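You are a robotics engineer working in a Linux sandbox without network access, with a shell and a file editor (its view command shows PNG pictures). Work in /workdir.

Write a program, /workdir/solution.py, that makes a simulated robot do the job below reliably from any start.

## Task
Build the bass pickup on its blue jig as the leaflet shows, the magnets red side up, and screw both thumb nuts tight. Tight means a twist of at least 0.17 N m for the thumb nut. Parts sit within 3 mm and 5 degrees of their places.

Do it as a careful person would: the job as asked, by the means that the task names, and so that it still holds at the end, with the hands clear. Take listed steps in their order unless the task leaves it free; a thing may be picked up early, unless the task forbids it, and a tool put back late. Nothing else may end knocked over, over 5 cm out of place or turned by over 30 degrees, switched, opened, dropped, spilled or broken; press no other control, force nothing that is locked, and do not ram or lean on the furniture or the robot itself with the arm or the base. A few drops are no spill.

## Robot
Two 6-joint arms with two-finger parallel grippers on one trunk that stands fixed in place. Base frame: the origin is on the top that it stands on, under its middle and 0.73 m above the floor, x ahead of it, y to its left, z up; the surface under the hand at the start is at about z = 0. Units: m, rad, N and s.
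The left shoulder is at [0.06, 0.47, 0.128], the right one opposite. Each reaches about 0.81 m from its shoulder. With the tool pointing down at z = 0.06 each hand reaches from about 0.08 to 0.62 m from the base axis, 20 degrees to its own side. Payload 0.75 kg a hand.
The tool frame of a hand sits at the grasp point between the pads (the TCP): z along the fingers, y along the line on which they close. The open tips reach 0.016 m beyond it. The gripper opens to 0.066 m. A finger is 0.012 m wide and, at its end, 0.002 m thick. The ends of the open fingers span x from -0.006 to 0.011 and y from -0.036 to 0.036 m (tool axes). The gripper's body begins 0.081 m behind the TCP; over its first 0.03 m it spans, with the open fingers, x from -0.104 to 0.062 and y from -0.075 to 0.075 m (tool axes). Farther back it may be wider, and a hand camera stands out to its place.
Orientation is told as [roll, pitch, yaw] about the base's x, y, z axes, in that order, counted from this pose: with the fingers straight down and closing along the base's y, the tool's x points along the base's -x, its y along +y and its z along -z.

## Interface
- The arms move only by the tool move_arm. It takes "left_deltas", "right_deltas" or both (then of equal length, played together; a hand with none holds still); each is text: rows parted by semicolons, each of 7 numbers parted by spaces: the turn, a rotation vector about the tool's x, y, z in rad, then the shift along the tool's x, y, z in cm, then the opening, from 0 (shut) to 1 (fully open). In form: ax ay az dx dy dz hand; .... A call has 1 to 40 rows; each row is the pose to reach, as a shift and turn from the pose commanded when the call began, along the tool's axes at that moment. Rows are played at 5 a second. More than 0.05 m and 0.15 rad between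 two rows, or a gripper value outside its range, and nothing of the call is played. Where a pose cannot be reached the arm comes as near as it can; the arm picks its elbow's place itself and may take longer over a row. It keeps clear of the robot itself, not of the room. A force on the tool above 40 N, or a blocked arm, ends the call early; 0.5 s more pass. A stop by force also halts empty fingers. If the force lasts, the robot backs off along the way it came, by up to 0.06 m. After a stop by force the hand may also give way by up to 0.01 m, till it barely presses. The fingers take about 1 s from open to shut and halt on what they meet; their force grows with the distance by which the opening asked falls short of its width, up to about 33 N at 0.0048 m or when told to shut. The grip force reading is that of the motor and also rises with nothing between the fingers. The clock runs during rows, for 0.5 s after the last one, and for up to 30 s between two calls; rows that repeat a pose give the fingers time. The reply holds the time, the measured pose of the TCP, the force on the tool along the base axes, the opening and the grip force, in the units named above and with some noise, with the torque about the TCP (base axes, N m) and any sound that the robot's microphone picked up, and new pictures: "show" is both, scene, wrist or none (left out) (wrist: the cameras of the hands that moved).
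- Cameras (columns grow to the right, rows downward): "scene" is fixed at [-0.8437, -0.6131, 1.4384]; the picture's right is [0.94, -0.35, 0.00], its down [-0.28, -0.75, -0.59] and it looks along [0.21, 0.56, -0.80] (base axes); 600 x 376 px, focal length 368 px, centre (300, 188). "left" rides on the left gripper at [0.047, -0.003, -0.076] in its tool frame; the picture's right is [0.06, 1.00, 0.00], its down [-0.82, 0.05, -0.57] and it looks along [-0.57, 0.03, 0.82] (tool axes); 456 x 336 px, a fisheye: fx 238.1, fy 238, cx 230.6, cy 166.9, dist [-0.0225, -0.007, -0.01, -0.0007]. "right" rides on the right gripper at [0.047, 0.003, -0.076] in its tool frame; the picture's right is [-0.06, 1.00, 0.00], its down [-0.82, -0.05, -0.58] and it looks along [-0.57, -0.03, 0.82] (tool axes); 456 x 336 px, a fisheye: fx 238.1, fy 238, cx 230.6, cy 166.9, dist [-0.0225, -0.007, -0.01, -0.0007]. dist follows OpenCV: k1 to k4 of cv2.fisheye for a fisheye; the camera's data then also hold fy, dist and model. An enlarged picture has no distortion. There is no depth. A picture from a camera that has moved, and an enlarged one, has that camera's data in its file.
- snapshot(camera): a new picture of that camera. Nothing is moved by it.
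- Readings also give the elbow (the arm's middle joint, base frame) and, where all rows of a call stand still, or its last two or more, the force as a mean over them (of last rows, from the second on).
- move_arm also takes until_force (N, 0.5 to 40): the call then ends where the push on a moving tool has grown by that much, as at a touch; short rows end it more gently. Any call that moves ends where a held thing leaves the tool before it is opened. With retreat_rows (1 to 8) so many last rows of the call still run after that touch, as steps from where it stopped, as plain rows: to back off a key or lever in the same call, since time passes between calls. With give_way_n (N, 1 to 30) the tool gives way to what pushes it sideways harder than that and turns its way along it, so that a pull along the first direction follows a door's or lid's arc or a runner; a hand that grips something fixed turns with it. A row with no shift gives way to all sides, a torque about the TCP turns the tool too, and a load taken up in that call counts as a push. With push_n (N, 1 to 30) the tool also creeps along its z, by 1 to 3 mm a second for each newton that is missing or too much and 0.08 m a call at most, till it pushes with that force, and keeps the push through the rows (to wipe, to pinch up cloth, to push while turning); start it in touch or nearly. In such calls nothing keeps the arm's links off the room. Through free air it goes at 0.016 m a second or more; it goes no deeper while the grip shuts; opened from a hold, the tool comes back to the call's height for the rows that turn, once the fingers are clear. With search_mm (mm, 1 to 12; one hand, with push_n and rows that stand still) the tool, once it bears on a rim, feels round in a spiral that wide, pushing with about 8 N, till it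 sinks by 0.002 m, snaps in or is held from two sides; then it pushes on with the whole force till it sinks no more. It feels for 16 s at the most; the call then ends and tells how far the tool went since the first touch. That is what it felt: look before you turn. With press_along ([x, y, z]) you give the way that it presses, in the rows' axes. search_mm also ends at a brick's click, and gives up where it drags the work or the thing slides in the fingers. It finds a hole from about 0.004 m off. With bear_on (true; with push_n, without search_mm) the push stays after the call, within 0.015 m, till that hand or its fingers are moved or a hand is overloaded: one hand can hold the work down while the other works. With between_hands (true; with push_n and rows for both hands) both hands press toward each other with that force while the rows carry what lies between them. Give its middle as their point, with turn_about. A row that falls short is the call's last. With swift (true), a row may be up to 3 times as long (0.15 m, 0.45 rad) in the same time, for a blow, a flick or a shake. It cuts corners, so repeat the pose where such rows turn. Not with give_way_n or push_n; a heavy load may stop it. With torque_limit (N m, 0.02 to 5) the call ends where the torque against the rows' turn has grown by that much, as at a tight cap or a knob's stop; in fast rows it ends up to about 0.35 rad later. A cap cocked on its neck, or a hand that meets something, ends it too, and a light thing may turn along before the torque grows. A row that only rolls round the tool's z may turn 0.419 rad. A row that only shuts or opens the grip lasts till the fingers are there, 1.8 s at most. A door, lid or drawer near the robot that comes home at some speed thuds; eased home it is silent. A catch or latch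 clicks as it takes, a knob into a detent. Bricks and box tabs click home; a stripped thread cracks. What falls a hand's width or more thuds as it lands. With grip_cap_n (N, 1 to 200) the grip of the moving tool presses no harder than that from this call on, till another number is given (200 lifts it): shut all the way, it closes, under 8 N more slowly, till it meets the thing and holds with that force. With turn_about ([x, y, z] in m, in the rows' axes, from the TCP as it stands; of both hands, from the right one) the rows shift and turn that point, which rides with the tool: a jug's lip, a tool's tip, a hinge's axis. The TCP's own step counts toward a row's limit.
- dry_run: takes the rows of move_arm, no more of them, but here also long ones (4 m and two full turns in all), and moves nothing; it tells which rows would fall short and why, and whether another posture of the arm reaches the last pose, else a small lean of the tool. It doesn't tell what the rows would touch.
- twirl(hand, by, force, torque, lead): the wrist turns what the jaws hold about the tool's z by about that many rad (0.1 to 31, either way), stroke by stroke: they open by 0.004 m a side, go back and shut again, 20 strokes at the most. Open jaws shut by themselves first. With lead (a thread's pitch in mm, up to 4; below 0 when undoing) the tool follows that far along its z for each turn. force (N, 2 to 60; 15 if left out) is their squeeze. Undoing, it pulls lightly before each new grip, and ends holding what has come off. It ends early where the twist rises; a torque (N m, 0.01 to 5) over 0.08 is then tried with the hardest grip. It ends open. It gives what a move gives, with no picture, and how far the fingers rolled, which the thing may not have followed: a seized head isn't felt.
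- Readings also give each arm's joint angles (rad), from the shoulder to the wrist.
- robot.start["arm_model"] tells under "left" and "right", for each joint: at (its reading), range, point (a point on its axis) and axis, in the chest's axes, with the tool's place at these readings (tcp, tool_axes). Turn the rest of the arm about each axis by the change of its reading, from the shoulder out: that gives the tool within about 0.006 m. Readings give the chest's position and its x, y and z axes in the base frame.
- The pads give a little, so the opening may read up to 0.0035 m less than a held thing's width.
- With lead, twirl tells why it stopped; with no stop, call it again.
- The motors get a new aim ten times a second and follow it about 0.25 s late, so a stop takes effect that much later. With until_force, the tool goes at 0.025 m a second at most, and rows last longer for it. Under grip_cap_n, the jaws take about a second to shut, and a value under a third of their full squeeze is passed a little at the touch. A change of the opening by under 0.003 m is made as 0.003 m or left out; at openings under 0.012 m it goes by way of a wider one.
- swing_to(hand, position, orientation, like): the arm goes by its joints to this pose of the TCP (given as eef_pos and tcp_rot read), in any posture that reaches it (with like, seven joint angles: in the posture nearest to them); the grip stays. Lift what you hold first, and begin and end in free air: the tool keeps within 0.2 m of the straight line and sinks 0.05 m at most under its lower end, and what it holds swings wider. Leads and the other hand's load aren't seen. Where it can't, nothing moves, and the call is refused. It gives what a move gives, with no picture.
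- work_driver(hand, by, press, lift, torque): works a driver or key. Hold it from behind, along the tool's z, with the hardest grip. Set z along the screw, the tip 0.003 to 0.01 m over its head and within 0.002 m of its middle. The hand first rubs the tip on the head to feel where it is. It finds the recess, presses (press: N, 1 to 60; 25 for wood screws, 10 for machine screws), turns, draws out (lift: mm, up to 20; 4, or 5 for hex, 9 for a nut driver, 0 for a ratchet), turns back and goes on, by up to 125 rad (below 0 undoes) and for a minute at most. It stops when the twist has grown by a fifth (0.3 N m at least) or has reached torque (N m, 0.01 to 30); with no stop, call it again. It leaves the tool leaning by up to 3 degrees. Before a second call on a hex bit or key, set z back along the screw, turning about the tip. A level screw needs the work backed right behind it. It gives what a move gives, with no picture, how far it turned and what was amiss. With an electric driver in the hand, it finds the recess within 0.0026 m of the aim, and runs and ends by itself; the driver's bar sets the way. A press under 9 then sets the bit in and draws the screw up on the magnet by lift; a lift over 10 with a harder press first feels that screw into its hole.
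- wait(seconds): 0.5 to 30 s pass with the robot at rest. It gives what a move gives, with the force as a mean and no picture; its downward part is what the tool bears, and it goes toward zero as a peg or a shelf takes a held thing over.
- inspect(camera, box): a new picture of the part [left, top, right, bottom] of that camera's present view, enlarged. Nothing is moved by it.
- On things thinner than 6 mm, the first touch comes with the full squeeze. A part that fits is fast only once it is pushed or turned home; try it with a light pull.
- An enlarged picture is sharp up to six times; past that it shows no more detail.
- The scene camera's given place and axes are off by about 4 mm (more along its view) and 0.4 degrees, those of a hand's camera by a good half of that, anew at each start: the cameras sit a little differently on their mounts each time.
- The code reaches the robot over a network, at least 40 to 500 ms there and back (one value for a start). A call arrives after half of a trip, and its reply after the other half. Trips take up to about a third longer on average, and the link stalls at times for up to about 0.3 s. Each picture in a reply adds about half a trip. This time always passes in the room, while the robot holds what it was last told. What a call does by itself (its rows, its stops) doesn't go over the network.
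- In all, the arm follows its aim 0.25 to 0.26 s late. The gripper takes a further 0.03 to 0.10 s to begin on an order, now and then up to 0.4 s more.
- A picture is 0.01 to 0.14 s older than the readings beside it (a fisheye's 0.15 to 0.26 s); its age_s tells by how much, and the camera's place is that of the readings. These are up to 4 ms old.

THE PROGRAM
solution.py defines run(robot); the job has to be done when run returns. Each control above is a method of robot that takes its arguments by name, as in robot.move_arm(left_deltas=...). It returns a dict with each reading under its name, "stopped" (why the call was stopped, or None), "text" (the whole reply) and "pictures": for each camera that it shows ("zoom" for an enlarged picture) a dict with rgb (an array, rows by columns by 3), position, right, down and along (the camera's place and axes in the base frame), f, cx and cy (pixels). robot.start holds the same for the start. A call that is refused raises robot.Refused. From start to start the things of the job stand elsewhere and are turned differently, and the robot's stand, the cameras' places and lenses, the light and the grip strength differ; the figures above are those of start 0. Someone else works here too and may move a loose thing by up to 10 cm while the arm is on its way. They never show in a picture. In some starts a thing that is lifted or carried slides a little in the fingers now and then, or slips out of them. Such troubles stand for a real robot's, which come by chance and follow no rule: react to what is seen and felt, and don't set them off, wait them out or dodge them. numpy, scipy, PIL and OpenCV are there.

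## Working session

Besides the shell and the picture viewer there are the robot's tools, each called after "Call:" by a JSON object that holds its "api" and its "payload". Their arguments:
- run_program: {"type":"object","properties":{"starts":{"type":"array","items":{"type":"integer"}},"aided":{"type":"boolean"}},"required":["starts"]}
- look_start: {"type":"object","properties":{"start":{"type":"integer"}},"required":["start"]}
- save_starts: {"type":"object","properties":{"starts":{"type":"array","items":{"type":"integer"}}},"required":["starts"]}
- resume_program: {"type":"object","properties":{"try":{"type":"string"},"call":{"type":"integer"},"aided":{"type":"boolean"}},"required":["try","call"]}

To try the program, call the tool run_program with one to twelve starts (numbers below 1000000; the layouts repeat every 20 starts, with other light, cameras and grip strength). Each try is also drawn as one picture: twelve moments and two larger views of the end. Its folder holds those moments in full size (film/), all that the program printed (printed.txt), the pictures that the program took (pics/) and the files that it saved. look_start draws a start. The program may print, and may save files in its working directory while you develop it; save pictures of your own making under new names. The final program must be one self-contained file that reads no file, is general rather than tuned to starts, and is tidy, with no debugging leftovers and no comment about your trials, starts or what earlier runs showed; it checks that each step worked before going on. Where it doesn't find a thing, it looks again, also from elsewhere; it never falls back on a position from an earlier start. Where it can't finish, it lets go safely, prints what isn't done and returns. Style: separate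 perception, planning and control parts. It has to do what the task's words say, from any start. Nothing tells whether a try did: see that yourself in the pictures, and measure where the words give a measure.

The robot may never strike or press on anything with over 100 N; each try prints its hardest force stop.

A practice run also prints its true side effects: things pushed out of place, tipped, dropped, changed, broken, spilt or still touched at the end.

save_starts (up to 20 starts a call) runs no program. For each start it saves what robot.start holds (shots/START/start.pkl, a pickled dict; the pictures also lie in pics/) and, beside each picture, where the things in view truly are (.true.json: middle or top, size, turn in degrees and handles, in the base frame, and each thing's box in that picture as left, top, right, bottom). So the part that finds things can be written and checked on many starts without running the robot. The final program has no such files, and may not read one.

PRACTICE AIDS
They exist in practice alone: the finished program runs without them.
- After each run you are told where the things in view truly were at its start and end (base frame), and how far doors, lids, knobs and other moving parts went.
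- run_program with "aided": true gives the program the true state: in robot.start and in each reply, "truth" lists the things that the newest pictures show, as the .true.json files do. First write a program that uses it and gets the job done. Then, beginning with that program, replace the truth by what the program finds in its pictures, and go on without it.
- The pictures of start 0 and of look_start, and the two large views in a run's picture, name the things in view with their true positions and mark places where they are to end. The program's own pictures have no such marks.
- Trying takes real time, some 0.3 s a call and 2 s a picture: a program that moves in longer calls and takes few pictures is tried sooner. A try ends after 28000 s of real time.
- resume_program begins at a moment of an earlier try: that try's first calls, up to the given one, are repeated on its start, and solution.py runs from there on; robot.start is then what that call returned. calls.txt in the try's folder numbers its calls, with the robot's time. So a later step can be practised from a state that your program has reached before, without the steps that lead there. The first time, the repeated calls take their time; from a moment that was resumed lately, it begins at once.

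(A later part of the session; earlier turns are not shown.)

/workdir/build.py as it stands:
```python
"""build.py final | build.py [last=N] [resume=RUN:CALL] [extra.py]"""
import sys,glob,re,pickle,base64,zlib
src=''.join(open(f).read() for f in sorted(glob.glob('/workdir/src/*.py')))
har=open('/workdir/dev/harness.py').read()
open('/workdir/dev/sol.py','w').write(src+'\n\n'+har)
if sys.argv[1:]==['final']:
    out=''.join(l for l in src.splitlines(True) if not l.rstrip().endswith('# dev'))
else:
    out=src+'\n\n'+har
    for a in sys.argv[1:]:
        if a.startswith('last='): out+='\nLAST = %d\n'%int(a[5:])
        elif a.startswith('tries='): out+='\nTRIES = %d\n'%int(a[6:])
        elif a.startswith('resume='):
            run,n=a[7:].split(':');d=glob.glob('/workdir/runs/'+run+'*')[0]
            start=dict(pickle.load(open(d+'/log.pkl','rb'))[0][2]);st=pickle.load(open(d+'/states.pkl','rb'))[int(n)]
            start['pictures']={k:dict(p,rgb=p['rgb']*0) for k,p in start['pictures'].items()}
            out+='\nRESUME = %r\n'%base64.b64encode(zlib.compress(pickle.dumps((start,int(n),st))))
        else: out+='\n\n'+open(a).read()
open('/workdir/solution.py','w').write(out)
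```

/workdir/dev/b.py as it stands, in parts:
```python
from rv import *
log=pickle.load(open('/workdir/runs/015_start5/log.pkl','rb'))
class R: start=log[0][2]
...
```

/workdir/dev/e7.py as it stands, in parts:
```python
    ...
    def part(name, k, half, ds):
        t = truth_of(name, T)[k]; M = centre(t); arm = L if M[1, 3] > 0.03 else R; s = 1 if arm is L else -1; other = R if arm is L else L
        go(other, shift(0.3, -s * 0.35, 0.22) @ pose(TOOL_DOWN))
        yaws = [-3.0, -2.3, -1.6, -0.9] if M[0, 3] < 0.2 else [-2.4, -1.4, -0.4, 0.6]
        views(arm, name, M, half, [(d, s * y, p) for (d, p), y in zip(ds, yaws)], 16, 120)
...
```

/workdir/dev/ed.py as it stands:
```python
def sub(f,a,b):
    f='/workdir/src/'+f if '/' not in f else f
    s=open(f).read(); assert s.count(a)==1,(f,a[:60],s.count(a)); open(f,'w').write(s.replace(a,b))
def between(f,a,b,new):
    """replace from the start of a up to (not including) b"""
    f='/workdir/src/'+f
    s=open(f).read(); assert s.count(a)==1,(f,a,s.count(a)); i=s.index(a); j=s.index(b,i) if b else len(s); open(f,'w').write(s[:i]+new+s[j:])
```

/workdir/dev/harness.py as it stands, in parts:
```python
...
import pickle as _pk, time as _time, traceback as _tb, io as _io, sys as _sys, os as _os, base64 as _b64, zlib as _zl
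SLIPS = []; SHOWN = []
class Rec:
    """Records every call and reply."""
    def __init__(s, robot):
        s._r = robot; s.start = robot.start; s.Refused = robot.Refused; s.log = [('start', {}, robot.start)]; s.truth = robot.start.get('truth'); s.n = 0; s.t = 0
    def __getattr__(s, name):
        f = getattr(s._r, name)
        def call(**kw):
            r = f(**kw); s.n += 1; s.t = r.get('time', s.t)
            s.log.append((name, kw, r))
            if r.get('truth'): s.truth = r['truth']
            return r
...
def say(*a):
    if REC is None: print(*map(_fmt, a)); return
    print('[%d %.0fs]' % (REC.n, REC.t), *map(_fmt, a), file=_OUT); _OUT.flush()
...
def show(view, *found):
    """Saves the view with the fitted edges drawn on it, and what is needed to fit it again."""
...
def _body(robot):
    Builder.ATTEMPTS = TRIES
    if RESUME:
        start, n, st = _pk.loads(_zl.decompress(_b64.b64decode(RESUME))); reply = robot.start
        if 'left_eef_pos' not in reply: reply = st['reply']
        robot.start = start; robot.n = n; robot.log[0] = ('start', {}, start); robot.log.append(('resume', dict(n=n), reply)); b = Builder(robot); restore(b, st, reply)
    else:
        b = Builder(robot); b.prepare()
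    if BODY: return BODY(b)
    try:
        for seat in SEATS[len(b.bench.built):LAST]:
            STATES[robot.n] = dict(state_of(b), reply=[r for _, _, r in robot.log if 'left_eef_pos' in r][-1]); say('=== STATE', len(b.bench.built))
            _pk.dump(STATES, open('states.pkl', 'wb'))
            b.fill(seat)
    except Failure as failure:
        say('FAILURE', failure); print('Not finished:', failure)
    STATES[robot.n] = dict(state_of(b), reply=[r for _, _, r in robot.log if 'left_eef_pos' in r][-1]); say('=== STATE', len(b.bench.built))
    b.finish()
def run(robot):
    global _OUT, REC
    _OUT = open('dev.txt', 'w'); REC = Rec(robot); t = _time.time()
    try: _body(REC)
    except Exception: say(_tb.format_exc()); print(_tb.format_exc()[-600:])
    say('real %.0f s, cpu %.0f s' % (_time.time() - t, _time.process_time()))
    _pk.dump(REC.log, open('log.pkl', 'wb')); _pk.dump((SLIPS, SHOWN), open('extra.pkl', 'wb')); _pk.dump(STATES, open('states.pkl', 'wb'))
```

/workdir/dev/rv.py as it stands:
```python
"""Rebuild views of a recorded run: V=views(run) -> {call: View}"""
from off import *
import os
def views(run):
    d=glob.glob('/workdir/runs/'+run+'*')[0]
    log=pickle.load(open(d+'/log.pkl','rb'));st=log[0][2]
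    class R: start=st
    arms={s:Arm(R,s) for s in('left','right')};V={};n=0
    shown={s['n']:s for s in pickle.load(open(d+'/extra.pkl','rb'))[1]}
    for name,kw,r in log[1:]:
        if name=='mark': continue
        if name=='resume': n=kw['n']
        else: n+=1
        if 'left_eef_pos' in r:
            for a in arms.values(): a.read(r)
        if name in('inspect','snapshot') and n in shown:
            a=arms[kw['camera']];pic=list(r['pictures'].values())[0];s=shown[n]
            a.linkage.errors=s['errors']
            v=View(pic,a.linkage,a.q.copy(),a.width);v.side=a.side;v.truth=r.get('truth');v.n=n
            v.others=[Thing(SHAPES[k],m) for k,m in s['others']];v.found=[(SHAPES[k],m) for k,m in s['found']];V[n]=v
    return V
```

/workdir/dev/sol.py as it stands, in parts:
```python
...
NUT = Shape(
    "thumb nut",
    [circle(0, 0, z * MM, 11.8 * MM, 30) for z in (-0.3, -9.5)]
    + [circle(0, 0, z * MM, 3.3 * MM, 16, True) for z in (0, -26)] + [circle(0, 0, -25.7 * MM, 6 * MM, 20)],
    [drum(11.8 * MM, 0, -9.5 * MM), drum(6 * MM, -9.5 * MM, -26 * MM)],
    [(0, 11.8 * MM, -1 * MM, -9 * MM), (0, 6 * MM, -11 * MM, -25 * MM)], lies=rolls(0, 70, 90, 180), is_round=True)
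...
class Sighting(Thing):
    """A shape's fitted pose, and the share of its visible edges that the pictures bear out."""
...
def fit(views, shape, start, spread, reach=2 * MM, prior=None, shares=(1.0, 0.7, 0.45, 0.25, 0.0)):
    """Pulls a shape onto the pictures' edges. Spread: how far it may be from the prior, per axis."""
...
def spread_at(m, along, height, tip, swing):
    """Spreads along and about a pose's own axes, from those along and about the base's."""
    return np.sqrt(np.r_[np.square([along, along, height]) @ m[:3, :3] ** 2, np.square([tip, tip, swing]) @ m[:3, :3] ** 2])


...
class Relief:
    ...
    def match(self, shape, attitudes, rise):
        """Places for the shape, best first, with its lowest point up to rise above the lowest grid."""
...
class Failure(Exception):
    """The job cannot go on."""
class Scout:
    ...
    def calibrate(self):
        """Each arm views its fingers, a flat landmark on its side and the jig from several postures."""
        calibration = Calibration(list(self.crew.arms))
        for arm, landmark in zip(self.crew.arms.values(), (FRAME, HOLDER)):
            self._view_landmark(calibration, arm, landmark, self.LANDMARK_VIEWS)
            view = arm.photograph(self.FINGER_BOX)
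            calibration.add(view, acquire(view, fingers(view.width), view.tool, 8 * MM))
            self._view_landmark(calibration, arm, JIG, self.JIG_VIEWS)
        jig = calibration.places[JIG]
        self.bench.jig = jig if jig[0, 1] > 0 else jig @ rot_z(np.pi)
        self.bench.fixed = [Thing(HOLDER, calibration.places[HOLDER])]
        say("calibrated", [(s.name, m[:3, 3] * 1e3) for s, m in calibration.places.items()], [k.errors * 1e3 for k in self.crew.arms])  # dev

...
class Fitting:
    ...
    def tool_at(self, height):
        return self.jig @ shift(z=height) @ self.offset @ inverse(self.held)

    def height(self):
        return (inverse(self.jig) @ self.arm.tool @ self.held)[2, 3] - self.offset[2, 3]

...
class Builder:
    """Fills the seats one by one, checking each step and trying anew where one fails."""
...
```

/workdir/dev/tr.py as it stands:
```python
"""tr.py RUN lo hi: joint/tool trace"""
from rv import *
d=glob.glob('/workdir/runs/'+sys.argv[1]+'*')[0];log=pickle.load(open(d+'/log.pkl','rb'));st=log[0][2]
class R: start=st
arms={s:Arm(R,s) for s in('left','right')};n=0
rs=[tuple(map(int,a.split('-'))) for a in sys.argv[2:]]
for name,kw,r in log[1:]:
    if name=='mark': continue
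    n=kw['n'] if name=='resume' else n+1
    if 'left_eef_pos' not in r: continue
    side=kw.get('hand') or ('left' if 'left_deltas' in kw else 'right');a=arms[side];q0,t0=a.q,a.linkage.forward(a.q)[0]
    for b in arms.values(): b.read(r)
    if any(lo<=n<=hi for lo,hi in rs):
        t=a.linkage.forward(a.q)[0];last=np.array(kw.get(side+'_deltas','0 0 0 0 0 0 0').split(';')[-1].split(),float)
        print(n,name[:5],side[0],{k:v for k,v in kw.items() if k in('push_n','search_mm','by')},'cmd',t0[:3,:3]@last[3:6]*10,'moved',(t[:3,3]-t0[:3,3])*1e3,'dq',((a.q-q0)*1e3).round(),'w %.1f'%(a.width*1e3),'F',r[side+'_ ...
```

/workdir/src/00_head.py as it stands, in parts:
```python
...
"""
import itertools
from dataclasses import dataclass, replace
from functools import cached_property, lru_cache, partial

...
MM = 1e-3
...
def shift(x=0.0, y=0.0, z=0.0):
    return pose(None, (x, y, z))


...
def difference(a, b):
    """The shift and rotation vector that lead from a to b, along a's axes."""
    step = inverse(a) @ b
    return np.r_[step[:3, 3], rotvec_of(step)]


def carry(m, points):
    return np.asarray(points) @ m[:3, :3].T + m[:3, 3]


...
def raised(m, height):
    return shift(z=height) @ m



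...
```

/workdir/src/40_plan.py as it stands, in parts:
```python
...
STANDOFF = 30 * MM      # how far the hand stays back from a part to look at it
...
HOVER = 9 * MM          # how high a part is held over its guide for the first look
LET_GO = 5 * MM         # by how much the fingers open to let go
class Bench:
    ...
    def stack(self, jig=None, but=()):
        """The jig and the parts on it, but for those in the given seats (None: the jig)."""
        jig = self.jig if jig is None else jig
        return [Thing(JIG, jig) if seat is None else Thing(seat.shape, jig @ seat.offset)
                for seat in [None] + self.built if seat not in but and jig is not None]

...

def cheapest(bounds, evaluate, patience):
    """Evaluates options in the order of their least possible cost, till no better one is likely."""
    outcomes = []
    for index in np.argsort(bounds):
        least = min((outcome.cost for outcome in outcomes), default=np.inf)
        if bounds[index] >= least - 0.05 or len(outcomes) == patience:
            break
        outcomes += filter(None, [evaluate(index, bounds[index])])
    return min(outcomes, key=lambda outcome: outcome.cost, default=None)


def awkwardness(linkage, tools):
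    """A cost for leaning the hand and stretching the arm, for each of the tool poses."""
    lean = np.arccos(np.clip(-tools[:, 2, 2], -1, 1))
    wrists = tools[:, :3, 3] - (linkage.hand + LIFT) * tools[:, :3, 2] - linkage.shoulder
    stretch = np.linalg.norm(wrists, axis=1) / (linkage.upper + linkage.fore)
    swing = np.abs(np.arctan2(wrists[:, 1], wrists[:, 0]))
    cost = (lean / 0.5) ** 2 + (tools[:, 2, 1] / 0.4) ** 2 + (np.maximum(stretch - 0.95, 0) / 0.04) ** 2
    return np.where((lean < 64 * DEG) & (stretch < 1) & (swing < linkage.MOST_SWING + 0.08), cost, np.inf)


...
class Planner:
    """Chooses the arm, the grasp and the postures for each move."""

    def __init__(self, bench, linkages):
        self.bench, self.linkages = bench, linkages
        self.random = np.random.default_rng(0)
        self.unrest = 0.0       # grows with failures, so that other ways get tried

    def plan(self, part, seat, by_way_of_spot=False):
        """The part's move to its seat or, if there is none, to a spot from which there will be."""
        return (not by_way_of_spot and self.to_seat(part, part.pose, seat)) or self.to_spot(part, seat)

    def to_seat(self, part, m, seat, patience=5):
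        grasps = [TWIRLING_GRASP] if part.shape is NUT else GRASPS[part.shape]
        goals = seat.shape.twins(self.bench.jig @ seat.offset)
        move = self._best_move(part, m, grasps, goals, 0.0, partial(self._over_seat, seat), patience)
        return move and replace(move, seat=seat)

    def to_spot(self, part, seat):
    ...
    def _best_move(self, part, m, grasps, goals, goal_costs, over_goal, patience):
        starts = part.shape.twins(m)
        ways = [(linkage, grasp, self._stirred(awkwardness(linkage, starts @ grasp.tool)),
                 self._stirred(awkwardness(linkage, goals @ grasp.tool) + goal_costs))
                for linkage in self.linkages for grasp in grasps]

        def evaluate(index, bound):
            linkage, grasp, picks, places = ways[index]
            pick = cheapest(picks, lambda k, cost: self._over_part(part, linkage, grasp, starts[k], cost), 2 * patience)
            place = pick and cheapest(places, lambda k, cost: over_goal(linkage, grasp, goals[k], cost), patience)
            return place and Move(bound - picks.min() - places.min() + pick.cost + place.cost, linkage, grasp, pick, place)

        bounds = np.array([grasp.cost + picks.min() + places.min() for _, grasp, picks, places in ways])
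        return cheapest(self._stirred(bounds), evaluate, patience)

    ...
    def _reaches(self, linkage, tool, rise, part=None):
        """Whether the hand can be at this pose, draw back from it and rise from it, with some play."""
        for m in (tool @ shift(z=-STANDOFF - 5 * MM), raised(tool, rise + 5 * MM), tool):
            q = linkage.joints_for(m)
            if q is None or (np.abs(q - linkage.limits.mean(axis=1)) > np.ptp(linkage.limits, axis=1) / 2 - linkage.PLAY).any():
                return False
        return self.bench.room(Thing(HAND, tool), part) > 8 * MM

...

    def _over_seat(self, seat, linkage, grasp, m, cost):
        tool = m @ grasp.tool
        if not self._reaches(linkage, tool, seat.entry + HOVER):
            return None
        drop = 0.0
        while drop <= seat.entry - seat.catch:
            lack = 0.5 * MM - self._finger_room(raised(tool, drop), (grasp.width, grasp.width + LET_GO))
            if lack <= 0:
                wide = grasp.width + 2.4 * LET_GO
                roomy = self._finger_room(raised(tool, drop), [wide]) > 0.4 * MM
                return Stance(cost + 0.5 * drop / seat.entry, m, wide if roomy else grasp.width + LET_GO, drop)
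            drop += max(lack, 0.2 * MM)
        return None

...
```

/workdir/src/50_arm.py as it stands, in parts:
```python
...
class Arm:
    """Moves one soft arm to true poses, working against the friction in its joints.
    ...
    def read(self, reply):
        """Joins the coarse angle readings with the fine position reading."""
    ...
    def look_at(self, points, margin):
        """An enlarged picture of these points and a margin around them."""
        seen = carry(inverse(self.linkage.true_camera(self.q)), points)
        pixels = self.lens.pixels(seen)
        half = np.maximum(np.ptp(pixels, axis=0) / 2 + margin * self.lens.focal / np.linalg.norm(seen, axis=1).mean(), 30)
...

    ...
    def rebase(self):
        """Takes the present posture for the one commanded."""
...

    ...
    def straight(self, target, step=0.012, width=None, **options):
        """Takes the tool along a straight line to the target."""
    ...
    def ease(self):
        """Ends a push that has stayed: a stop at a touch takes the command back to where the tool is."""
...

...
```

```bash
cd /workdir; ls runs | tail -3; cat > dev/sm.py <<'EOF'
"""sm.py RUN [from_call [to_call]]: one line per move"""
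import sys,glob,re
d=glob.glob('/workdir/runs/'+sys.argv[1]+'*')[0];lo=int(sys.argv[2]) if len(sys.argv)>2 else 0;hi=int(sys.argv[3]) if len(sys.argv)>3 else 1e9
out=''
for l in open(d+'/dev.txt'):
    m=re.match(r'\[(\d+) (\d+)s\]\s+(.*)',l)
    if not m: out+='\n'+l.rstrip()[:150];continue
    n,t,s=int(m[1]),m[2],m[3];w=s.replace('[',' ').replace(']',' ').replace('(',' ').replace(')',' ').split()
    if not lo<=n<=hi: continue
    nums=[x for x in w if re.match(r'-?\d',x)]
    if w[0]=='MOVE': out+='\n%d %ss %s#%s %s%s c%s L%.0f/%.0f:'%(n,t,w[w.index(nums[0])-1],nums[0],'L' if 'left' in w else 'R',' SPOT' if 'SPOT' in w else '',nums[4],float(nums[5]),float(nums[6]))
    elif w[0]=='sight': out+=' see%s(%s %s %s)'%(nums[0],*nums[2:5])
    elif w[0]=='settle': out+=' s%s%s'%(w[1],'' if w[2]=='True' else '!(%s %s %s)'%tuple(nums[1:4]))
    elif w[0]=='gripped': out+=' G%s'%nums[0][:-1]
    elif w[0]=='held': out+=' h%s'%nums[0][1:]+('(%s %s %s %s)'%(nums[2],nums[4],nums[5],nums[6]) if max(abs(float(x)) for x in nums[2:5])>1.5 or max(abs(float(x)) for x in nums[5:7])>40 else '')
    elif w[0]=='stack': out+=' k%s'%nums[0][1:]+('(%s %s %s)'%tuple(nums[2:5]) if max(abs(float(x)) for x in nums[2:5])>2 else '')
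    elif w[0]=='in':
        x=' in%.1f/%.1f'%(float(nums[0]),float(nums[1]))
        if not out.endswith(x): out+=x
    elif w[0]=='felt': out+=' FELT(%s %s %s)'%tuple(nums[:3])
    elif w[0]=='seated': out+=' =%s(%s %s %s)'%(nums[0],*nums[2:5])
    elif w[0]=='STOP': out+='' if 'sank' in s else ' STOP<'+s[5:70]+'>'
    elif w[0] in('landmark','spot','calibrated','===') or (w[0]=='stock' and n<100 and lo==0 and '-v' not in sys.argv): pass
    else: out+=' {'+s[:150]+'}'
print(out)
EOF
python3 dev/sm.py 016_start5; python3 dev/sm.py 016_start8;  grep STATE runs/016_start5/dev.txt | tail -2
```

```text
016_start5
016_start7
016_start8

92 183s baseplate#0 L c0.06 L0/0: see0.87(0.0 -0.5 -1.1) s0 s4 G49.4 h.89 k.98 h.89 k.99 s1 in22.8/3.2 in2.7/3.2 k.97 =0.90(-0.1 -0.4 -0.6)
112 236s frame#0 L c0.01 L0/0: see0.96(-1.1 0.3 -0.2) s0 s0 G49.0 h.91 k.97 h.92 k.99 s1 in18.6/0.2 in-0.1/0.2 k.85 =0.96(1.7 0.4 -0.2)
129 266s magnet#0 L c0.32 L0/0: see0.87(1.5 -0.0 -0.4) s0 s2 G6.9 h.88 k.64 h.88 k.69 s0 in5.6/5.4 k.68 =0.89(0.4 -0.4 1.6) k.74 =0.37(-0.2 -0.3 1.8) k.67 =0.84(0.4 -0.4 1.3)
151 310s magnet#0 L c0.32 L0/0: see0.91(-0.1 -0.0 1.5) s1 s1 G6.9 h.88 k.72(-0.8 0.7 -2.1) h.95 k.69 s3 in5.4/3.4 in3.4/3.4 k.70 =0.76(-0.0 -0.2 1.1)
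172 346s coil#0 R c0.21 L9/9: see0.93(0.0 0.6 0.2) s0 s1 G20.9 h.87 k.97 h.89 k.92 s0 in0.5/0.0 k.91 =0.92(-0.3 0.2 -0.5)
189 377s coil#0 R c1.78 L0/0: see0.97(-0.9 -0.4 0.7) s0 s2 G20.9 h.90 k.99 h.93 k.99 s6!(-0.3 -1.0 -2.0) in5.9/3.4 FELT(1.1 -0.2 -1.0) STOP<row 3 (right hand): the force on the tool changed by as much as w> in2.9/3.4 k.92 =0.95(-0.3 0.1 0.0)
215 438s piece#0 L c0.14 L0/0: see0.67(-1.0 -0.0 -0.7) s0 s0 G8.2 h.72 k.89 h.89(0.6 -1.1 6.8 -41.3) k.89 s5 in15.8/5.8 in5.7/5.8 k.96 =0.86(-0.2 0.0 0.7)
237 477s piece#0 R c0.40 L9/9: see0.81(-1.0 0.2 -1.0) s0 s4 G8.1 h.84 k.96 h.82 k.70 s5 in20.6/5.2 FELT(0.0 -0.4 -15.1) in4.6/5.2 k.90 =0.99(-0.1 -0.5 0.2)
264 527s piece#0 R c0.35 L9/9: see0.70(0.9 0.4 0.5) s1 s3 G8.2 h.91 k.90 h.92 k.88 s6!(-0.2 0.8 0.8) in16.2/6.3 in5.8/6.3 k.85 =0.96(-0.4 -0.2 -0.1)
291 576s piece#0 R c0.36 L9/9: see0.69(-0.4 -0.1 -1.1) s2 s5!(-0.1 -0.2 -0.7) G8.2 h.90 k.93 h.90 k.86 s3 in16.1/5.2 in4.4/5.2 k.87 =0.97(0.1 -0.6 0.4)
317 623s piece#0 R c0.35 L9/9: see0.81(0.1 -0.3 -0.2) s0 s1 G8.2 h.69(-5.3 -1.4 -3.9 -205.0) k.88 h.61 k.88 s1 in20.4/6.9 FELT(0.8 -0.7 -6.4) in6.7/6.9 k.88 =0.66(-0.0 -0.2 22.1) k.96 =0.85(-0.0 -0.4 0.3)
341 684s piece#0 R c0.21 L0/0: see0.85(-0.1 0.1 -1.0) s0 s0 G7.8 h.90 k.94 h.89 k.92 s3 in17.5/5.5 in5.7/5.5 k.95 =0.91(-0.2 -0.2 0.7)
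359 714s piece#0 R c0.14 L0/0: see0.82(-0.7 0.4 0.5) s1 s3 G8.2 h.90 k.93 h.87 k.97 s5 in23.1/5.9 FELT(0.5 -0.1 -16.4) in5.9/5.9 k.78 =0.98(-0.4 0.3 0.3)
384 761s piece#0 R c0.13 L0/0: see0.81(-0.5 -0.0 0.5) s0 s5!(0.1 -0.1 -1.1) G8.2 h.88 k.63 h.93 k.81 s1 in16.9/4.6 in5.0/4.6 k.64(-0.4 0.2 3.7) =0.53(-0.2 0.1 -1.6)
405 796s cover#0 L c0.02 L0/0: see0.89(0.8 -0.2 -0.8) s0 s5!(-0.7 0.4 -0.8) G50.2 h.84 k.99 h.85 k.99 s2 in11.7/0.0 in0.8/0.0 k.90 =0.85(-0.6 -0.3 0.2) {real 1394 s, cpu 65 s}

92 183s baseplate#0 L c0.06 L0/0: see0.82(-2.0 -0.7 -1.8) s4!(0.3 -1.2 1.6) s5!(-0.1 0.3 -1.2) G49.2 h.89 k.98 h.88 k.99 s6 in26.9/1.9 FELT(0.3 0.4 -12.4) in13.6/1.9 h.80 k.89 in13.5/1.9 in12.4/1.9 FELT(-1.1 1.3 -10.3) in1.9/1.9 k.89 =0.93(-0.0 0.1 -0.6)
125 261s frame#0 L c0.01 L0/0: see0.97(0.0 -1.2 0.4) s0 s5!(1.5 0.2 1.3) G49.0 h.93(-0.0 -1.7 -2.1 0.9) k.96 h.95 k.96 s5 in20.2/0.0 in11.1/0.0 FELT(-0.8 1.3 -11.6) in-0.4/0.0 k.83 =0.98(0.9 -0.1 -0.1)
152 313s magnet#0 L c0.33 L0/0: see0.90(0.6 -0.3 -1.2) s0 s0 G6.9 h.88 k.71 h.89 k.68 s4 in5.4/4.7 k.70 =0.80(0.2 0.1 1.6) k.81 =0.98(0.1 -0.1 0.5)
174 354s magnet#0 L c0.33 L0/0: see0.88(-0.3 1.6 1.1) s0 s5 G6.9 h.78 k.75 h.86 k.70 s2 in5.3/3.6 in2.9/3.6 k.72 =0.70(-0.2 0.2 1.5)
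197 394s coil#0 R c0.93 L17/18: see0.89(-0.1 -0.8 -0.9) s1 s4 G20.7 h.90 k.96 h.91 k.95 s2 in3.0/0.0 FELT(-0.5 -0.5 -3.8) in-0.5/0.0 k.93 =0.95(0.4 -0.1 -0.3)
221 442s coil#0 R c1.55 L0/0: see0.95(-0.4 -0.4 -0.0) s1 s0 G20.7 h.91 k.99 h.95 k.99 s6!(0.2 0.7 -1.5) in0.7/2.4 k.99 =0.93(0.7 -0.4 0.0)
244 485s piece#0 R c0.46 L9/9: see0.81(-0.1 -0.1 -0.6) s0 s5 G8.0 h.94 k.76 h.90 k.72 s3 in18.6/5.5 in3.0/5.5 k.92 =0.94(-0.1 0.5 -0.1)
269 530s piece#0 R c1.43 L9/9: see0.25(1.0 0.1 -0.7) {stock pole piece ((0.51 277 -153 8) (0.51 265 -191 9) (0.47 222 -151 10))}
281 558s piece#1 R c1.31 L9/9: see0.30(0.8 0.0 -1.2) s1 s1 G0.0 {FAILURE the pole piece did not go in} {real 888 s, cpu 58 s}
[405 796s] === STATE 14
[429 839s] === STATE 15
```

```bash
cd /workdir; ls -la --time-style=full-iso runs/016_start7 runs/016_start5 runs/016_start8 | cut -c24-; ls runs/016_start7/* | tail -5; tail -5 runs/016_start7/dev.txt 2>/dev/null | cut -c1-200; ps aux --sort=-%cpu | head -8 | cut -c1-200; free -m
```

```text
nt     4096 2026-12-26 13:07:07.026205716 +0000 .
nt     4096 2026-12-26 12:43:14.330145287 +0000 ..
nt     8767 1970-01-01 00:00:00.000000000 +0000 calls.txt
nt    18266 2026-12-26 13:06:29.311704323 +0000 dev.txt
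nt   131387 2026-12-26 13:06:29.358204127 +0000 extra.pkl
nt     4096 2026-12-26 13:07:06.994205715 +0000 film
nt  1543481 1970-01-01 00:00:00.000000000 +0000 film.png
nt 69534469 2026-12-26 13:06:29.354204127 +0000 log.pkl
nt     4096 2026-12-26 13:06:23.250203870 +0000 o
nt    12288 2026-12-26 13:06:22.969981157 +0000 pics
nt        0 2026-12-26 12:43:14.742237260 +0000 printed.txt
nt    97429 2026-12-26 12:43:14.182158960 +0000 solution.py
nt    80252 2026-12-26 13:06:29.365969552 +0000 states.pkl



nt  4096 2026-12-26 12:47:46.206156755 +0000 .
nt  4096 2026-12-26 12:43:14.330145287 +0000 ..
nt 20480 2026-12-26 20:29:53.099326229 +0000 .link
nt 12140 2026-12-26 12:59:46.754187146 +0000 dev.txt
nt  4096 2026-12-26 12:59:46.758187146 +0000 o
nt  4096 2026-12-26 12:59:46.570187138 +0000 pics
nt     0 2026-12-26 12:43:13.082145235 +0000 printed.txt
nt 97429 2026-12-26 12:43:12.565574673 +0000 solution.py
nt 38170 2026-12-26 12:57:30.983312491 +0000 states.pkl



nt     4096 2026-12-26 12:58:24.262183667 +0000 .
nt     4096 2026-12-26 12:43:14.330145287 +0000 ..
nt     5917 1970-01-01 00:00:00.000000000 +0000 calls.txt
nt    11177 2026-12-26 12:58:03.282642803 +0000 dev.txt
nt    56191 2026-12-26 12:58:03.302182783 +0000 extra.pkl
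nt     4096 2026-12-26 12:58:24.234183666 +0000 film
nt  1572126 1970-01-01 00:00:00.000000000 +0000 film.png
nt 52104482 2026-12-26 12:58:03.298182783 +0000 log.pkl
nt     4096 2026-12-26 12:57:45.022182012 +0000 o
nt     4096 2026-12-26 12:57:44.961650329 +0000 pics
nt       43 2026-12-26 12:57:55.423955872 +0000 printed.txt
nt    97429 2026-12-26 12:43:14.338238341 +0000 solution.py
nt    48067 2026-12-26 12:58:03.307834731 +0000 states.pkl
331_zoom.png
333_zoom.json
333_zoom.png
336_zoom.json
336_zoom.png
[288 571s]   seated pole piece 0.35 56 [0.3 -0.0 8.2 -1.8 -7.0 0.0]
[290 576s]   stack wound coil 0.34 59 [-0.3 0.4 0.4 0.0 0.2 2.9]
[290 576s]   seated pole piece 0.24 42 [-0.0 -0.1 0.3 0.4 0.6 0.0]
[293 583s]   stack wound coil 0.20 89 [1.4 -1.1 1.0 -0.2 0.0 1.0]
[293 583s]   seated pole piece 0.40 74 [0.1 0.4 19.7 -7.2 1.6 -0.0]
USER       PID %CPU %MEM    VSZ   RSS TTY      STAT START   TIME COMMAND
root         1  0.2  0.3  65340 13300 ?        S<Ll 09:05   1:23 /process_api --firecracker-init --addr 0.0.0.0:2024 --max-ws-buffer-size 32768 --block-local-connections --log-vsock-port 5002 --contro
root      4540  0.0  0.0      0     0 ?        I    20:29   0:00 [kdamond.0]
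root      4476  0.0  0.0      0     0 ?        I    13:06   0:01 [kworker/0:2-events]
root        41  0.0  0.0      0     0 ?        S    09:05   0:02 [kcompactd0]
root        15  0.0  0.0      0     0 ?        I    09:05   0:01 [rcu_preempt]
root        43  0.0  0.0      0     0 ?        SN   09:05   0:01 [khugepaged]
               total        used        free      shared  buff/cache   available
Mem:            3984         334        3684          13         180        3650
Swap:              0           0           0
```

```bash
cd /workdir; ls -la --time-style=full-iso runs/016_start7/.link | cut -c24- | tail -8; ls runs/016_start7/.link | wc -l; ls -la --time-style=full-iso runs/016_start7/pics | cut -c24- | tail -4; ls -la --time-style=full-iso runs/016_start7/o | cut -c24- | tail -2; python3 dev/sm.py 016_start7; df -h /workdir | tail -1
```

```text
t    89 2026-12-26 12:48:05.427699695 +0000 call95
t   355 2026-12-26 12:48:06.909659565 +0000 call96
t   309 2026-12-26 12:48:09.426754225 +0000 call97
t   295 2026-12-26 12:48:11.949636589 +0000 call98
t   354 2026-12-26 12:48:13.662456414 +0000 call99
t     4 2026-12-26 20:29:53.099326229 +0000 end
t     5 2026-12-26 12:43:13.090806689 +0000 pid
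t     0 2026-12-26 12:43:13.510145253 +0000 up
590
t    203 1970-01-01 00:00:00.000000000 +0000 333_zoom.json
t 218705 1970-01-01 00:00:00.000000000 +0000 333_zoom.png
t    198 1970-01-01 00:00:00.000000000 +0000 336_zoom.json
t 211702 1970-01-01 00:00:00.000000000 +0000 336_zoom.png
t 261449 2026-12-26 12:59:37.222186744 +0000 0290.png
t 226939 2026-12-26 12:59:46.766187147 +0000 0293.png

92 176s baseplate#0 L c0.28 L9/9: see0.86(-0.6 -0.2 -1.7) s2 s1 G49.1 h.83(-2.2 -0.2 -2.5 -10.5) k.92 h.82 k.97 s1 in25.6/3.3 FELT(1.2 -2.8 -13.1) in12.6/3.3 h.77 k.83 in12.4/3.3 in11.5/3.3 FELT(-1.1 1.3 -9.8) in1.9/3.3 k.88 =0.79(0.0 -0.0 0.7)
115 241s frame#0 L c0.01 L0/0: see0.96(-0.3 0.5 -0.6) s0 s3 G48.8 h.82 k.94 h.84 k.94 s3 in20.7/0.0 in-0.7/0.0 k.89 =0.95(0.7 -0.1 -0.5)
137 279s magnet#0 L c0.33 L0/0: see0.92(0.3 0.6 -0.6) s0 s1 G6.6 h.87 k.76 h.81 k.64 s6!(-0.6 -0.7 -0.5) in4.7/5.6 k.73 =0.85(-0.2 -0.4 1.0)
160 320s magnet#0 L c0.33 L0/0: see0.87(-0.9 -0.3 0.8) s2 s0 G6.6 h.70 k.75 h.66 k.72 s2 in10.5/7.0 FELT(-1.9 2.4 -3.2) in7.5/7.0 k.75 =0.74(0.2 -0.3 0.8)
180 367s coil#0 R c0.82 L18/18: see0.56(-0.3 0.9 0.4) s0 s5!(0.6 0.1 -0.8) G20.7 h.75(0.1 -3.7 -5.9 -58.8) k.84 h.96 k.76 s4 in3.5/0.0 FELT(-0.6 -2.1 -0.7) STOP<row 2 (right hand): the force on the tool changed by as much as w> in-0.7/0.0 k.87 =0.97(0.1 -0.0 -0.1)
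206 427s coil#0 R SPOT c1.14 L0/0: see0.97(-0.3 0.2 -0.2) s0 s1 G20.7 h.94 s1 {set down [227.2 56.0 33.1] [227.5 55.8 29.9]}
221 456s coil#1 L c1.57 L0/0: see0.89(-0.8 -0.0 -4.5) s2 s1 G20.7 h.91 k.99 h.87 k.99 s6!(3.6 -0.7 5.9) in0.2/3.6 k.28 =0.25(-0.5 -0.0 5.3) k.50 =0.58(0.2 -0.5 0.0)
248 503s piece#0 L c0.13 L0/0: see0.81(-0.4 0.2 -0.8) s2 s5!(-1.3 1.5 -0.7) G8.2 h.90 k.53 h.92 k.50 s5 in16.8/5.0 in11.8/5.0 FELT(-8.1 -0.8 0.0) STOP<row 3 (left hand): the force on the tool changed by as much as wa> in12.1/5.0 h.43(2.5 0.7 -1.4 -222.6) k.28 h.45 k.17 s3 in19.0/6.3 in4.2/6.3 k.22 =0.29(0.1 -0.1 2.1) k.41(-0.0 -2.2 -2.4) =0.35(0.3 -0.0 8.2) k.34 =0.24(-0.0 -0.1 0.3) k.20 =0.40(0.1 0.4 19.7)
/dev/vda        252G  2.9G   79G   4% /
```

```bash
cd /workdir; ls -lat --time-style=full-iso runs/016_start7/.link | cut -c24- | head -8; cd runs/016_start7/.link; for f in call293 call294 call295; do echo $f; head -c 900 $f 2>/dev/null; echo; done; cat end pid; dmesg 2>/dev/null | tail -5
```

```text
t 20480 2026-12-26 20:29:53.099326229 +0000 .
t     4 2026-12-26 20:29:53.099326229 +0000 end
t    90 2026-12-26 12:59:45.391884568 +0000 call293
t   467 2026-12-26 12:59:42.565660756 +0000 call292
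t  1444 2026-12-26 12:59:37.271240559 +0000 call291
t    90 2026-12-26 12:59:35.874727970 +0000 call290
t  1107 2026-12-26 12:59:32.224419689 +0000 call289
call293
{"name": "inspect", "input": {"camera": "left", "box": [196, 78, 264, 171]}, "slept": 0.0}
call294

call295

124
4439
```

```bash
cd /workdir
cd dev; python3 - <<'EOF'
from ed import *
sub('00_head.py','import itertools\n','import itertools\nimport time\n')
between('40_plan.py','def cheapest(','def awkwardness','')
sub('40_plan.py','''        self.unrest = 0.0       # grows with failures, so that other ways get tried
''','''        self.unrest = 0.0       # grows with failures, so that other ways get tried
        self.deadline = 0.0
''')
sub('40_plan.py','''    """Chooses the arm, the grasp and the postures for each move."""
''','''    """Chooses the arm, the grasp and the postures for each move."""

    THINKING_TIME = 12.0
''')
sub('40_plan.py','''        return (not by_way_of_spot and self.to_seat(part, part.pose, seat)) or self.to_spot(part, seat)
''','''        self.deadline = time.process_time() + self.THINKING_TIME
        return (not by_way_of_spot and self.to_seat(part, part.pose, seat)) or self.to_spot(part, seat)

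    def _cheapest(self, bounds, evaluate, patience):
        """Evaluates options in the order of their least possible cost, till no better one is likely."""
        outcomes = []
        for index in np.argsort(bounds):
            least = min((outcome.cost for outcome in outcomes), default=np.inf)
            if bounds[index] >= least - 0.05 or len(outcomes) == patience or time.process_time() > self.deadline:
                break
            outcomes += filter(None, [evaluate(index, bounds[index])])
        return min(outcomes, key=lambda outcome: outcome.cost, default=None)
''')
s=open('/workdir/src/40_plan.py').read().replace('= cheapest(','= self._cheapest(').replace('and cheapest(','and self._cheapest(').replace('return cheapest(','return self._cheapest(')
s=s.replace('partial(self._over_seat, seat)','partial(self._over_seat, part, seat)').replace('def _over_seat(self, seat,','def _over_seat(self, part, seat,')
s=s.replace('self._reaches(linkage, tool, seat.entry + HOVER)','self._reaches(linkage, tool, seat.entry + HOVER, part)').replace('(grasp.width, grasp.width + LET_GO))','(grasp.width, grasp.width + LET_GO), part)').replace('[wide])','[wide], part)')
open('/workdir/src/40_plan.py','w').write(s)
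sub('/workdir/dev/harness.py','''            r = f(**kw); s.n += 1;''','''            _dog(600); r = f(**kw); _dog(400); s.n += 1;''')
sub('/workdir/dev/harness.py','''SLIPS = []; SHOWN = []
''','''SLIPS = []; SHOWN = []
import faulthandler as _fh, signal as _sg, resource as _rs
_T0 = _time.time(); LIMIT = 3300
def _bark(*a): raise RuntimeError('WATCHDOG')
def _dog(t):
    _fh.dump_traceback_later(t + 100, exit=True, file=_OUT)
    try: _sg.signal(_sg.SIGALRM, _bark); _sg.alarm(t)
    except ValueError: pass
    if _time.time() - _T0 > LIMIT: _bark()
''')
sub('/workdir/dev/harness.py','''    say('real %.0f s, cpu %.0f s' % (_time.time() - t, _time.process_time()))
''','''    _sg.alarm(0); say('real %.0f s, cpu %.0f s, %d MB' % (_time.time() - t, _time.process_time(), _rs.getrusage(0).ru_maxrss / 1024))
''')
sub('/workdir/dev/harness.py','''REC = Rec(robot); t = _time.time()
''','''REC = Rec(robot); t = _time.time(); _dog(400)
''')
sub('/workdir/dev/harness.py','''_pk.dump(STATES, open('states.pkl', 'wb'))
            b.fill''','''_pk.dump(STATES, open('states.pkl', 'wb'))
            b.fill''')
sub('/workdir/build.py',"        elif a.startswith('tries=')","        elif a.startswith('limit='): out+='\\nLIMIT = %d\\n'%int(a[6:])\n        elif a.startswith('tries=')")
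EOF
cat > nut1.py <<'EOF'
def _rep(r): return [l[:230] for l in r['text'].split('\n') if not l.startswith(('left_','right_','chest','truth','time','left joints','right joints'))][:4]
def _nut(self, arm, move, fitting):
    seat = move.seat
    def look():
        view = arm.look_at(np.vstack([carry(fitting.jig @ shift(z=h) @ fitting.offset, NUT.corners) for h in (0, 0.014)]), 8 * MM)
        m = fitting.jig @ fitting.offset; view.others = self.bench.stack(fitting.jig)
        f = max((fit([view], NUT, raised(m, h * MM), spread_at(m, 0.8 * MM, 3 * MM, 0.03, 0.015), 1.2 * MM) for h in range(0, 18, 2)), key=Sighting.support)
        show(view, f)
        say('NUT', f.score, difference(m, f.pose) * 1e3, 'tool', fitting.height() * 1e3, difference(fitting.tool_at(fitting.height()), arm.tool) * 1e3, 'q6', arm.q[5], [{k: v for k, v in t.items() if k not in ('box', 'name', 'size')} for t in REC.truth if 'nut' in t['name']][:1])
    look()
    for by, torque in ((6.28, 0.25), (12.56, 0.25), (20, 0.25), (20, 0.25), (31, 0.25), (31, 0.25)):
        r = self.robot.twirl(hand=arm.side, by=by, lead=1.0, torque=torque, force=15)
        arm.read(r); say('twirl', by, _rep(r), arm.width * 1e3, np.array(r[arm.side + '_wrist_torque']) * 1e3)
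        look()
        if r['stopped']: break
    arm.rebase(); arm.opening = 0.6
    arm.straight(arm.tool @ shift(z=-STANDOFF), 7 * MM); look()
    raise Failure('end')
Builder._screw_on = _nut
EOF
cd ..; python3 build.py last=16 tries=2 limit=900 resume=016_start5:429 dev/nut1.py; sed -n 425,431p runs/016_start5/calls.txt
```

```text
425 833.5 s move_arm
426 835.6 s move_arm
427 836.9 s move_arm
428 839.2 s move_arm
429 839.4 s inspect
430 843.8 s move_arm
```

Call:
{"api": "resume_program", "payload": {"try": "016_start5", "call": 429, "aided": true}}

```text
start 5: the program crashed; ended at 840 s after 0 calls; force stops 0; side effects: none; picture: runs/017_start5/film.png
truly, at the start (base frame, m): baseplate middle [0.23, 0.24, 0.021], turned -90.0 degrees; spacer frame middle [0.315, 0.24, 0.024], turned -90.0 degrees; bar magnet middle [0.388, 0.275, 0.023], turned -90.0 degrees; bar magnet middle [0.388, 0.205, 0.023], turned -90.0 degrees; wound coil middle [0.267, -0.168, 0.025], turned -132.0 degrees; wound coil middle [0.467, -0.222, 0.021], turned 95.0 degrees; pole piece middle [0.265, 0.146, 0.025], turned -55.0 degrees; pole piece middle [0.43, -0.244, 0.025], turned 30.0 degrees; pole piece middle [0.314, -0.233, 0.025], turned -13.0 degrees; pole piece middle [0.179, -0.205, 0.025], turned -115.0 degrees; pole piece middle [0.439, -0.117, 0.025], turned -172.0 degrees; pole piece middle [0.354, -0.335, 0.025], turned -169.0 degrees; pole piece middle [0.194, -0.179, 0.025], turned 78.0 degrees; pole piece middle [0.162, -0.099, 0.013], turned 172.0 degrees; pickup cover middle [0.447, 0.081, 0.02], turned -104.0 degrees; thumb nut middle [0.196, 0.029, 0.025], turned -156.0 degrees
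truly, at the end (base frame, m): baseplate middle [0.32, 0.035, 0.041], turned -90.0 degrees; spacer frame middle [0.32, 0.035, 0.047], turned -90.0 degrees; bar magnet middle [0.32, 0.015, 0.046], turned 90.0 degrees; bar magnet middle [0.32, 0.054, 0.046], turned 90.0 degrees; wound coil middle [0.332, 0.035, 0.056], turned 90.0 degrees; wound coil middle [0.308, 0.035, 0.056], turned -90.0 degrees; pole piece middle [0.331, 0.063, 0.055], turned 18.0 degrees; pole piece middle [0.332, 0.006, 0.055], turned 126.0 degrees; pole piece middle [0.331, 0.025, 0.055], turned -34.0 degrees; pole piece middle [0.308, 0.026, 0.055], turned -124.0 degrees; pole piece middle [0.331, 0.044, 0.055], turned -146.0 degrees; pole piece middle [0.309, 0.007, 0.055], turned 175.0 degrees; pole piece middle [0.308, 0.045, 0.055], turned -11.0 degrees; pole piece middle [0.308, 0.064, 0.055], turned 63.0 degrees; pickup cover middle [0.32, 0.035, 0.059], turned 90.0 degrees; thumb nut middle [0.196, 0.029, 0.025], turned -156.0 degrees
Traceback (most recent call last):
  File "solution.py", line 1996, in run
    _OUT = open('dev.txt', 'w'); REC = Rec(robot); t = _time.time(); _dog(400)
                                                                     ~~~~^^^^^
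  File "solution.py", line 1925, in _dog
    if _time.time() - _T0 > LIMIT: _bark()
                                   ~~~~~^^
  File "solution.py", line 1920, in _bark
    def _bark(*a): raise RuntimeError('WATCHDOG')
                   ^^^^^^^^^^^^^^^^^^^^^^^^^^^^^^
RuntimeError: WATCHDOG
```

```bash
cd /workdir; python3 - <<'EOF'
import sys; sys.path.insert(0,'dev')
from ed import *
sub('/workdir/dev/harness.py','global _OUT, REC\n','global _OUT, REC, _T0\n    _T0 = _time.time()\n')
EOF
python3 build.py last=16 tries=2 limit=900 resume=016_start5:429 dev/nut1.py
```

```text
(no output)
```

Call:
{"api": "resume_program", "payload": {"try": "016_start5", "call": 429, "aided": true}}

```text
start 5: the program ran to its end; ended at 1078 s after 97 calls; force stops 0; side effects: none; picture: runs/018_start5/film.png
truly, at the start (base frame, m): baseplate middle [0.23, 0.24, 0.021], turned -90.0 degrees; spacer frame middle [0.315, 0.24, 0.024], turned -90.0 degrees; bar magnet middle [0.388, 0.275, 0.023], turned -90.0 degrees; bar magnet middle [0.388, 0.205, 0.023], turned -90.0 degrees; wound coil middle [0.267, -0.168, 0.025], turned -132.0 degrees; wound coil middle [0.467, -0.222, 0.021], turned 95.0 degrees; pole piece middle [0.265, 0.146, 0.025], turned -55.0 degrees; pole piece middle [0.43, -0.244, 0.025], turned 30.0 degrees; pole piece middle [0.314, -0.233, 0.025], turned -13.0 degrees; pole piece middle [0.179, -0.205, 0.025], turned -115.0 degrees; pole piece middle [0.439, -0.117, 0.025], turned -172.0 degrees; pole piece middle [0.354, -0.335, 0.025], turned -169.0 degrees; pole piece middle [0.194, -0.179, 0.025], turned 78.0 degrees; pole piece middle [0.162, -0.099, 0.013], turned 172.0 degrees; pickup cover middle [0.447, 0.081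, 0.02], turned -104.0 degrees; thumb nut middle [0.196, 0.029, 0.025], turned -156.0 degrees
truly, at the end (base frame, m): baseplate middle [0.318, 0.037, 0.041], turned -88.0 degrees; spacer frame middle [0.318, 0.038, 0.047], turned -88.0 degrees; wound coil middle [0.329, 0.038, 0.056], turned 92.0 degrees; wound coil middle [0.306, 0.037, 0.056], turned -88.0 degrees; pole piece middle [0.328, 0.066, 0.055], turned 20.0 degrees; pole piece middle [0.331, 0.009, 0.055], turned 128.0 degrees; pole piece middle [0.329, 0.028, 0.055], turned -32.0 degrees; pole piece middle [0.306, 0.028, 0.055], turned -122.0 degrees; pole piece middle [0.329, 0.047, 0.055], turned -144.0 degrees; pole piece middle [0.307, 0.009, 0.055], turned 178.0 degrees; pole piece middle [0.305, 0.047, 0.055], turned -9.0 degrees; pole piece middle [0.305, 0.066, 0.055], turned 65.0 degrees; pickup cover middle [0.317, 0.037, 0.059], turned 92.0 degrees; thumb nut middle [0.316, 0.097, 0.072], turned 62.0 degrees; thumb nut middle [0.251, 0.025, 0.025], turned -104.0 degrees; teal t-shirt middle [0.29, -0.456, 0.035], its own corners (two of the hem, then the upper outer ends) [[0.285, -0.537, 0.002], [0.267, -0.461, 0.001], [0.388, -0.44, 0.001], [0.217, -0.517, 0.003]], the middle of its top edge [0.343, -0.364, 0.002], 17% lying open
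Not finished: the thumb nut did not go in
```

```bash
cd /workdir; cut -c1-260 runs/018_start5/dev.txt | grep -v "   settle" | head -70
```

```text
[429 0s] === STATE 15
[429 0s] MOVE thumb nut 0 [204.4 30.6 25.0] (left seat cost 0.01 lean 0.00 0.00 open 37.60 drop 0.00 [328.3 97.4 86.8])
[431 844s]   sight thumb nut 0.69 74 [-0.5 -0.9 -2.2 -1.0 -0.0 0.0]
[438 855s]   gripped 22.70 29.50 [-0.1 -0.9 0.4 5.0 -6.2 -15.5]
[442 866s]   held thumb nut 0.78 59 [0.1 0.0 -0.7 11.8 5.4 -0.0]
[442 866s]   stack jig 0.90 44 [-0.5 -0.0 -0.8 0.3 -0.6 0.9]
[444 868s]   held thumb nut 0.75 60 [-0.0 0.0 0.1 -4.8 -2.4 -0.0]
[444 868s]   stack jig 0.98 24 [0.1 0.0 0.1 -0.1 0.7 1.6]
[449 877s]   in 10.95 0.00 [0.0 0.4 -0.0 -9.6 0.4 -2.9]
[450 879s]   in 5.58 0.00 [0.1 0.0 -0.0 -1.9 0.9 -3.2]
[451 896s]    felt ([0.0 0.0 -1.1]) [-2.2 5.4 4.6] 22.70
[452 897s]    STOP row 2 (left hand): the force on the tool changed by as much as was asked; the commanded pose now lies on the row's line, as far along as the tool got ()
[452 897s]   in 4.60 0.00 [0.3 0.0 -0.0 -1.0 0.9 -1.1]
[453 897s]   held thumb nut 0.73 63 [-0.0 -0.1 0.9 -1.0 0.3 0.0]
[453 897s]   stack jig 0.98 32 [-0.0 -0.1 0.3 0.0 0.1 -1.7]
[455 899s]   held thumb nut 0.72 57 [0.0 0.1 -1.7 -1.6 7.6 -0.0]
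[455 899s]   stack jig 0.96 27 [-0.2 -0.4 0.0 0.2 0.1 9.1]
[462 911s]   in 7.32 0.00 [1.5 0.5 -0.0 -24.1 -2.1 2.8]
[463 913s]   in 7.48 0.00 [1.3 0.7 -0.0 -15.6 -2.4 6.1]
[464 930s]    felt ([-0.7 1.0 -2.3]) [4.7 -5.5 -3.1] 22.90
[465 932s]    STOP row 3 (left hand): the force on the tool changed by as much as was asked; the commanded pose now lies on the row's line, as far along as the tool got ()
[465 932s]   in 5.47 0.00 [1.1 2.4 0.0 80.4 -9.7 10.5]
[466 932s]   held thumb nut 0.55 58 [0.3 -0.1 -0.3 12.3 3.8 -0.0]
[466 932s]   stack jig 0.83 40 [-0.7 -0.5 0.2 0.7 0.2 7.2]
[466 932s]   in 4.94 0.00 [0.2 1.0 0.0 68.0 -4.7 17.6]
[467 934s]   in 4.79 0.00 [0.2 1.1 0.0 74.4 -4.5 16.8]
[468 951s]    felt ([0.2 0.5 -1.2]) [-3.7 -7.6 4.0] 23.10
[469 952s]    STOP row 2 (left hand): the force on the tool changed by as much as was asked; the commanded pose now lies on the row's line, as far along as the tool got ()
[469 952s]   in 3.67 0.00 [-0.1 1.2 0.0 103.7 20.5 56.8]
[470 952s]   held thumb nut 0.62 65 [-0.4 0.1 1.3 13.1 -39.7 0.1]
[470 952s]   stack jig 0.80 44 [0.3 0.2 -0.1 0.5 0.2 1.7]
[472 954s]   held thumb nut 0.78 54 [0.1 -0.1 -0.8 -10.2 3.9 0.0]
[472 954s]   stack jig 0.97 29 [0.1 -0.2 -0.3 -0.6 -1.0 -1.0]
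[479 966s]   in 7.88 0.00 [1.1 1.3 -0.0 -1.8 -7.5 0.2]
[480 967s]   in 8.27 0.00 [1.0 1.5 -0.0 11.4 -9.1 0.3]
[481 985s]    felt ([0.0 0.2 -2.2]) [-0.2 -2.0 5.7] 22.60
[482 986s]    STOP row 2 (left hand): the force on the tool changed by as much as was asked; the commanded pose now lies on the row's line, as far along as the tool got ()
[482 986s]   in 5.94 0.00 [0.8 2.0 0.0 52.5 -8.4 50.5]
[483 986s]   held thumb nut 0.79 57 [-0.1 -0.0 -0.2 24.0 8.9 -1.0]
[483 986s]   stack jig 0.98 43 [-1.0 -0.5 0.2 -0.0 0.4 8.2]
[483 986s]   in 5.51 0.00 [0.4 0.4 0.0 29.0 1.8 58.9]
[484 989s]   in 5.52 0.00 [0.4 0.5 0.0 31.6 1.8 56.3]
[485 1006s]    felt ([0.0 0.0 -1.0]) [-2.8 4.8 5.4] 22.90
[486 1007s]    STOP row 2 (left hand): the force on the tool changed by as much as was asked; the commanded pose now lies on the row's line, as far along as the tool got ()
[486 1007s]   in 4.52 0.00 [0.4 0.4 0.0 33.2 2.7 55.6]
[487 1007s]   held thumb nut 0.75 63 [-0.0 -0.1 1.1 10.1 -4.0 -0.0]
[487 1007s]   stack jig 0.99 43 [0.1 0.2 0.0 0.3 0.3 -0.0]
[489 1009s]   held thumb nut 0.72 58 [0.1 0.0 -0.5 -14.7 2.0 -0.0]
[489 1009s]   stack jig 0.97 29 [0.1 -0.3 -0.1 -0.1 -0.3 -1.6]
[496 1020s]   in 19.50 0.00 [0.0 2.3 -0.1 11.2 -2.0 2.5]
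[496 1020s]   in 19.50 0.00 [0.0 2.3 -0.1 11.2 -2.0 2.5]
[497 1021s]    STOP row 1 (left hand): the held thing left the tool ()
[497 1021s]    felt () [0.7 0.1 1.4] 0.00
[497 1021s]   in 32.86 0.00 [-4.6 -0.9 0.0 50.1 -8.0 -5.4]
[498 1021s]   held thumb nut 0.28 24 [-0.0 -0.0 0.4 -5.2 44.0 0.1]
[498 1021s]   stack jig 0.71 55 [-1.0 -0.9 -0.6 0.4 -0.1 12.5]
[500 1024s]   held thumb nut 0.61 23 [0.5 -1.4 1.1 -5.1 -26.7 0.9]
[500 1024s]   stack jig 0.90 33 [-0.1 0.3 -0.0 1.6 -0.2 -0.6]
[500 1024s]   LOST 0.00
[508 1039s]  stock thumb nut ((0.35 313 184 13) (0.30 248 197 10) (0.29 388 206 12))
[508 1039s] MOVE thumb nut 1 [198.2 -27.6 25.0] (right SPOT cost 0.24 lean 0.00 0.00 open 37.60 drop 0.00 [258.5 27.2 46.0])
[512 1052s]   sight thumb nut 0.68 74 [-0.3 1.1 -2.7 0.4 0.2 0.1]
[515 1057s]   gripped 22.60 30.00 [0.0 0.1 0.2 2.6 -0.0 2.4]
[518 1062s]   held thumb nut 0.64 61 [-0.4 -0.1 1.0 -2.4 -9.9 0.0]
[521 1067s]   set down [259.5 26.7 40.7] [258.5 27.2 38.0]
[524 1072s] FAILURE the thumb nut did not go in
[524 1072s] === STATE 15
[526 1078s] real 639 s, cpu 5 s, 257 MB
```

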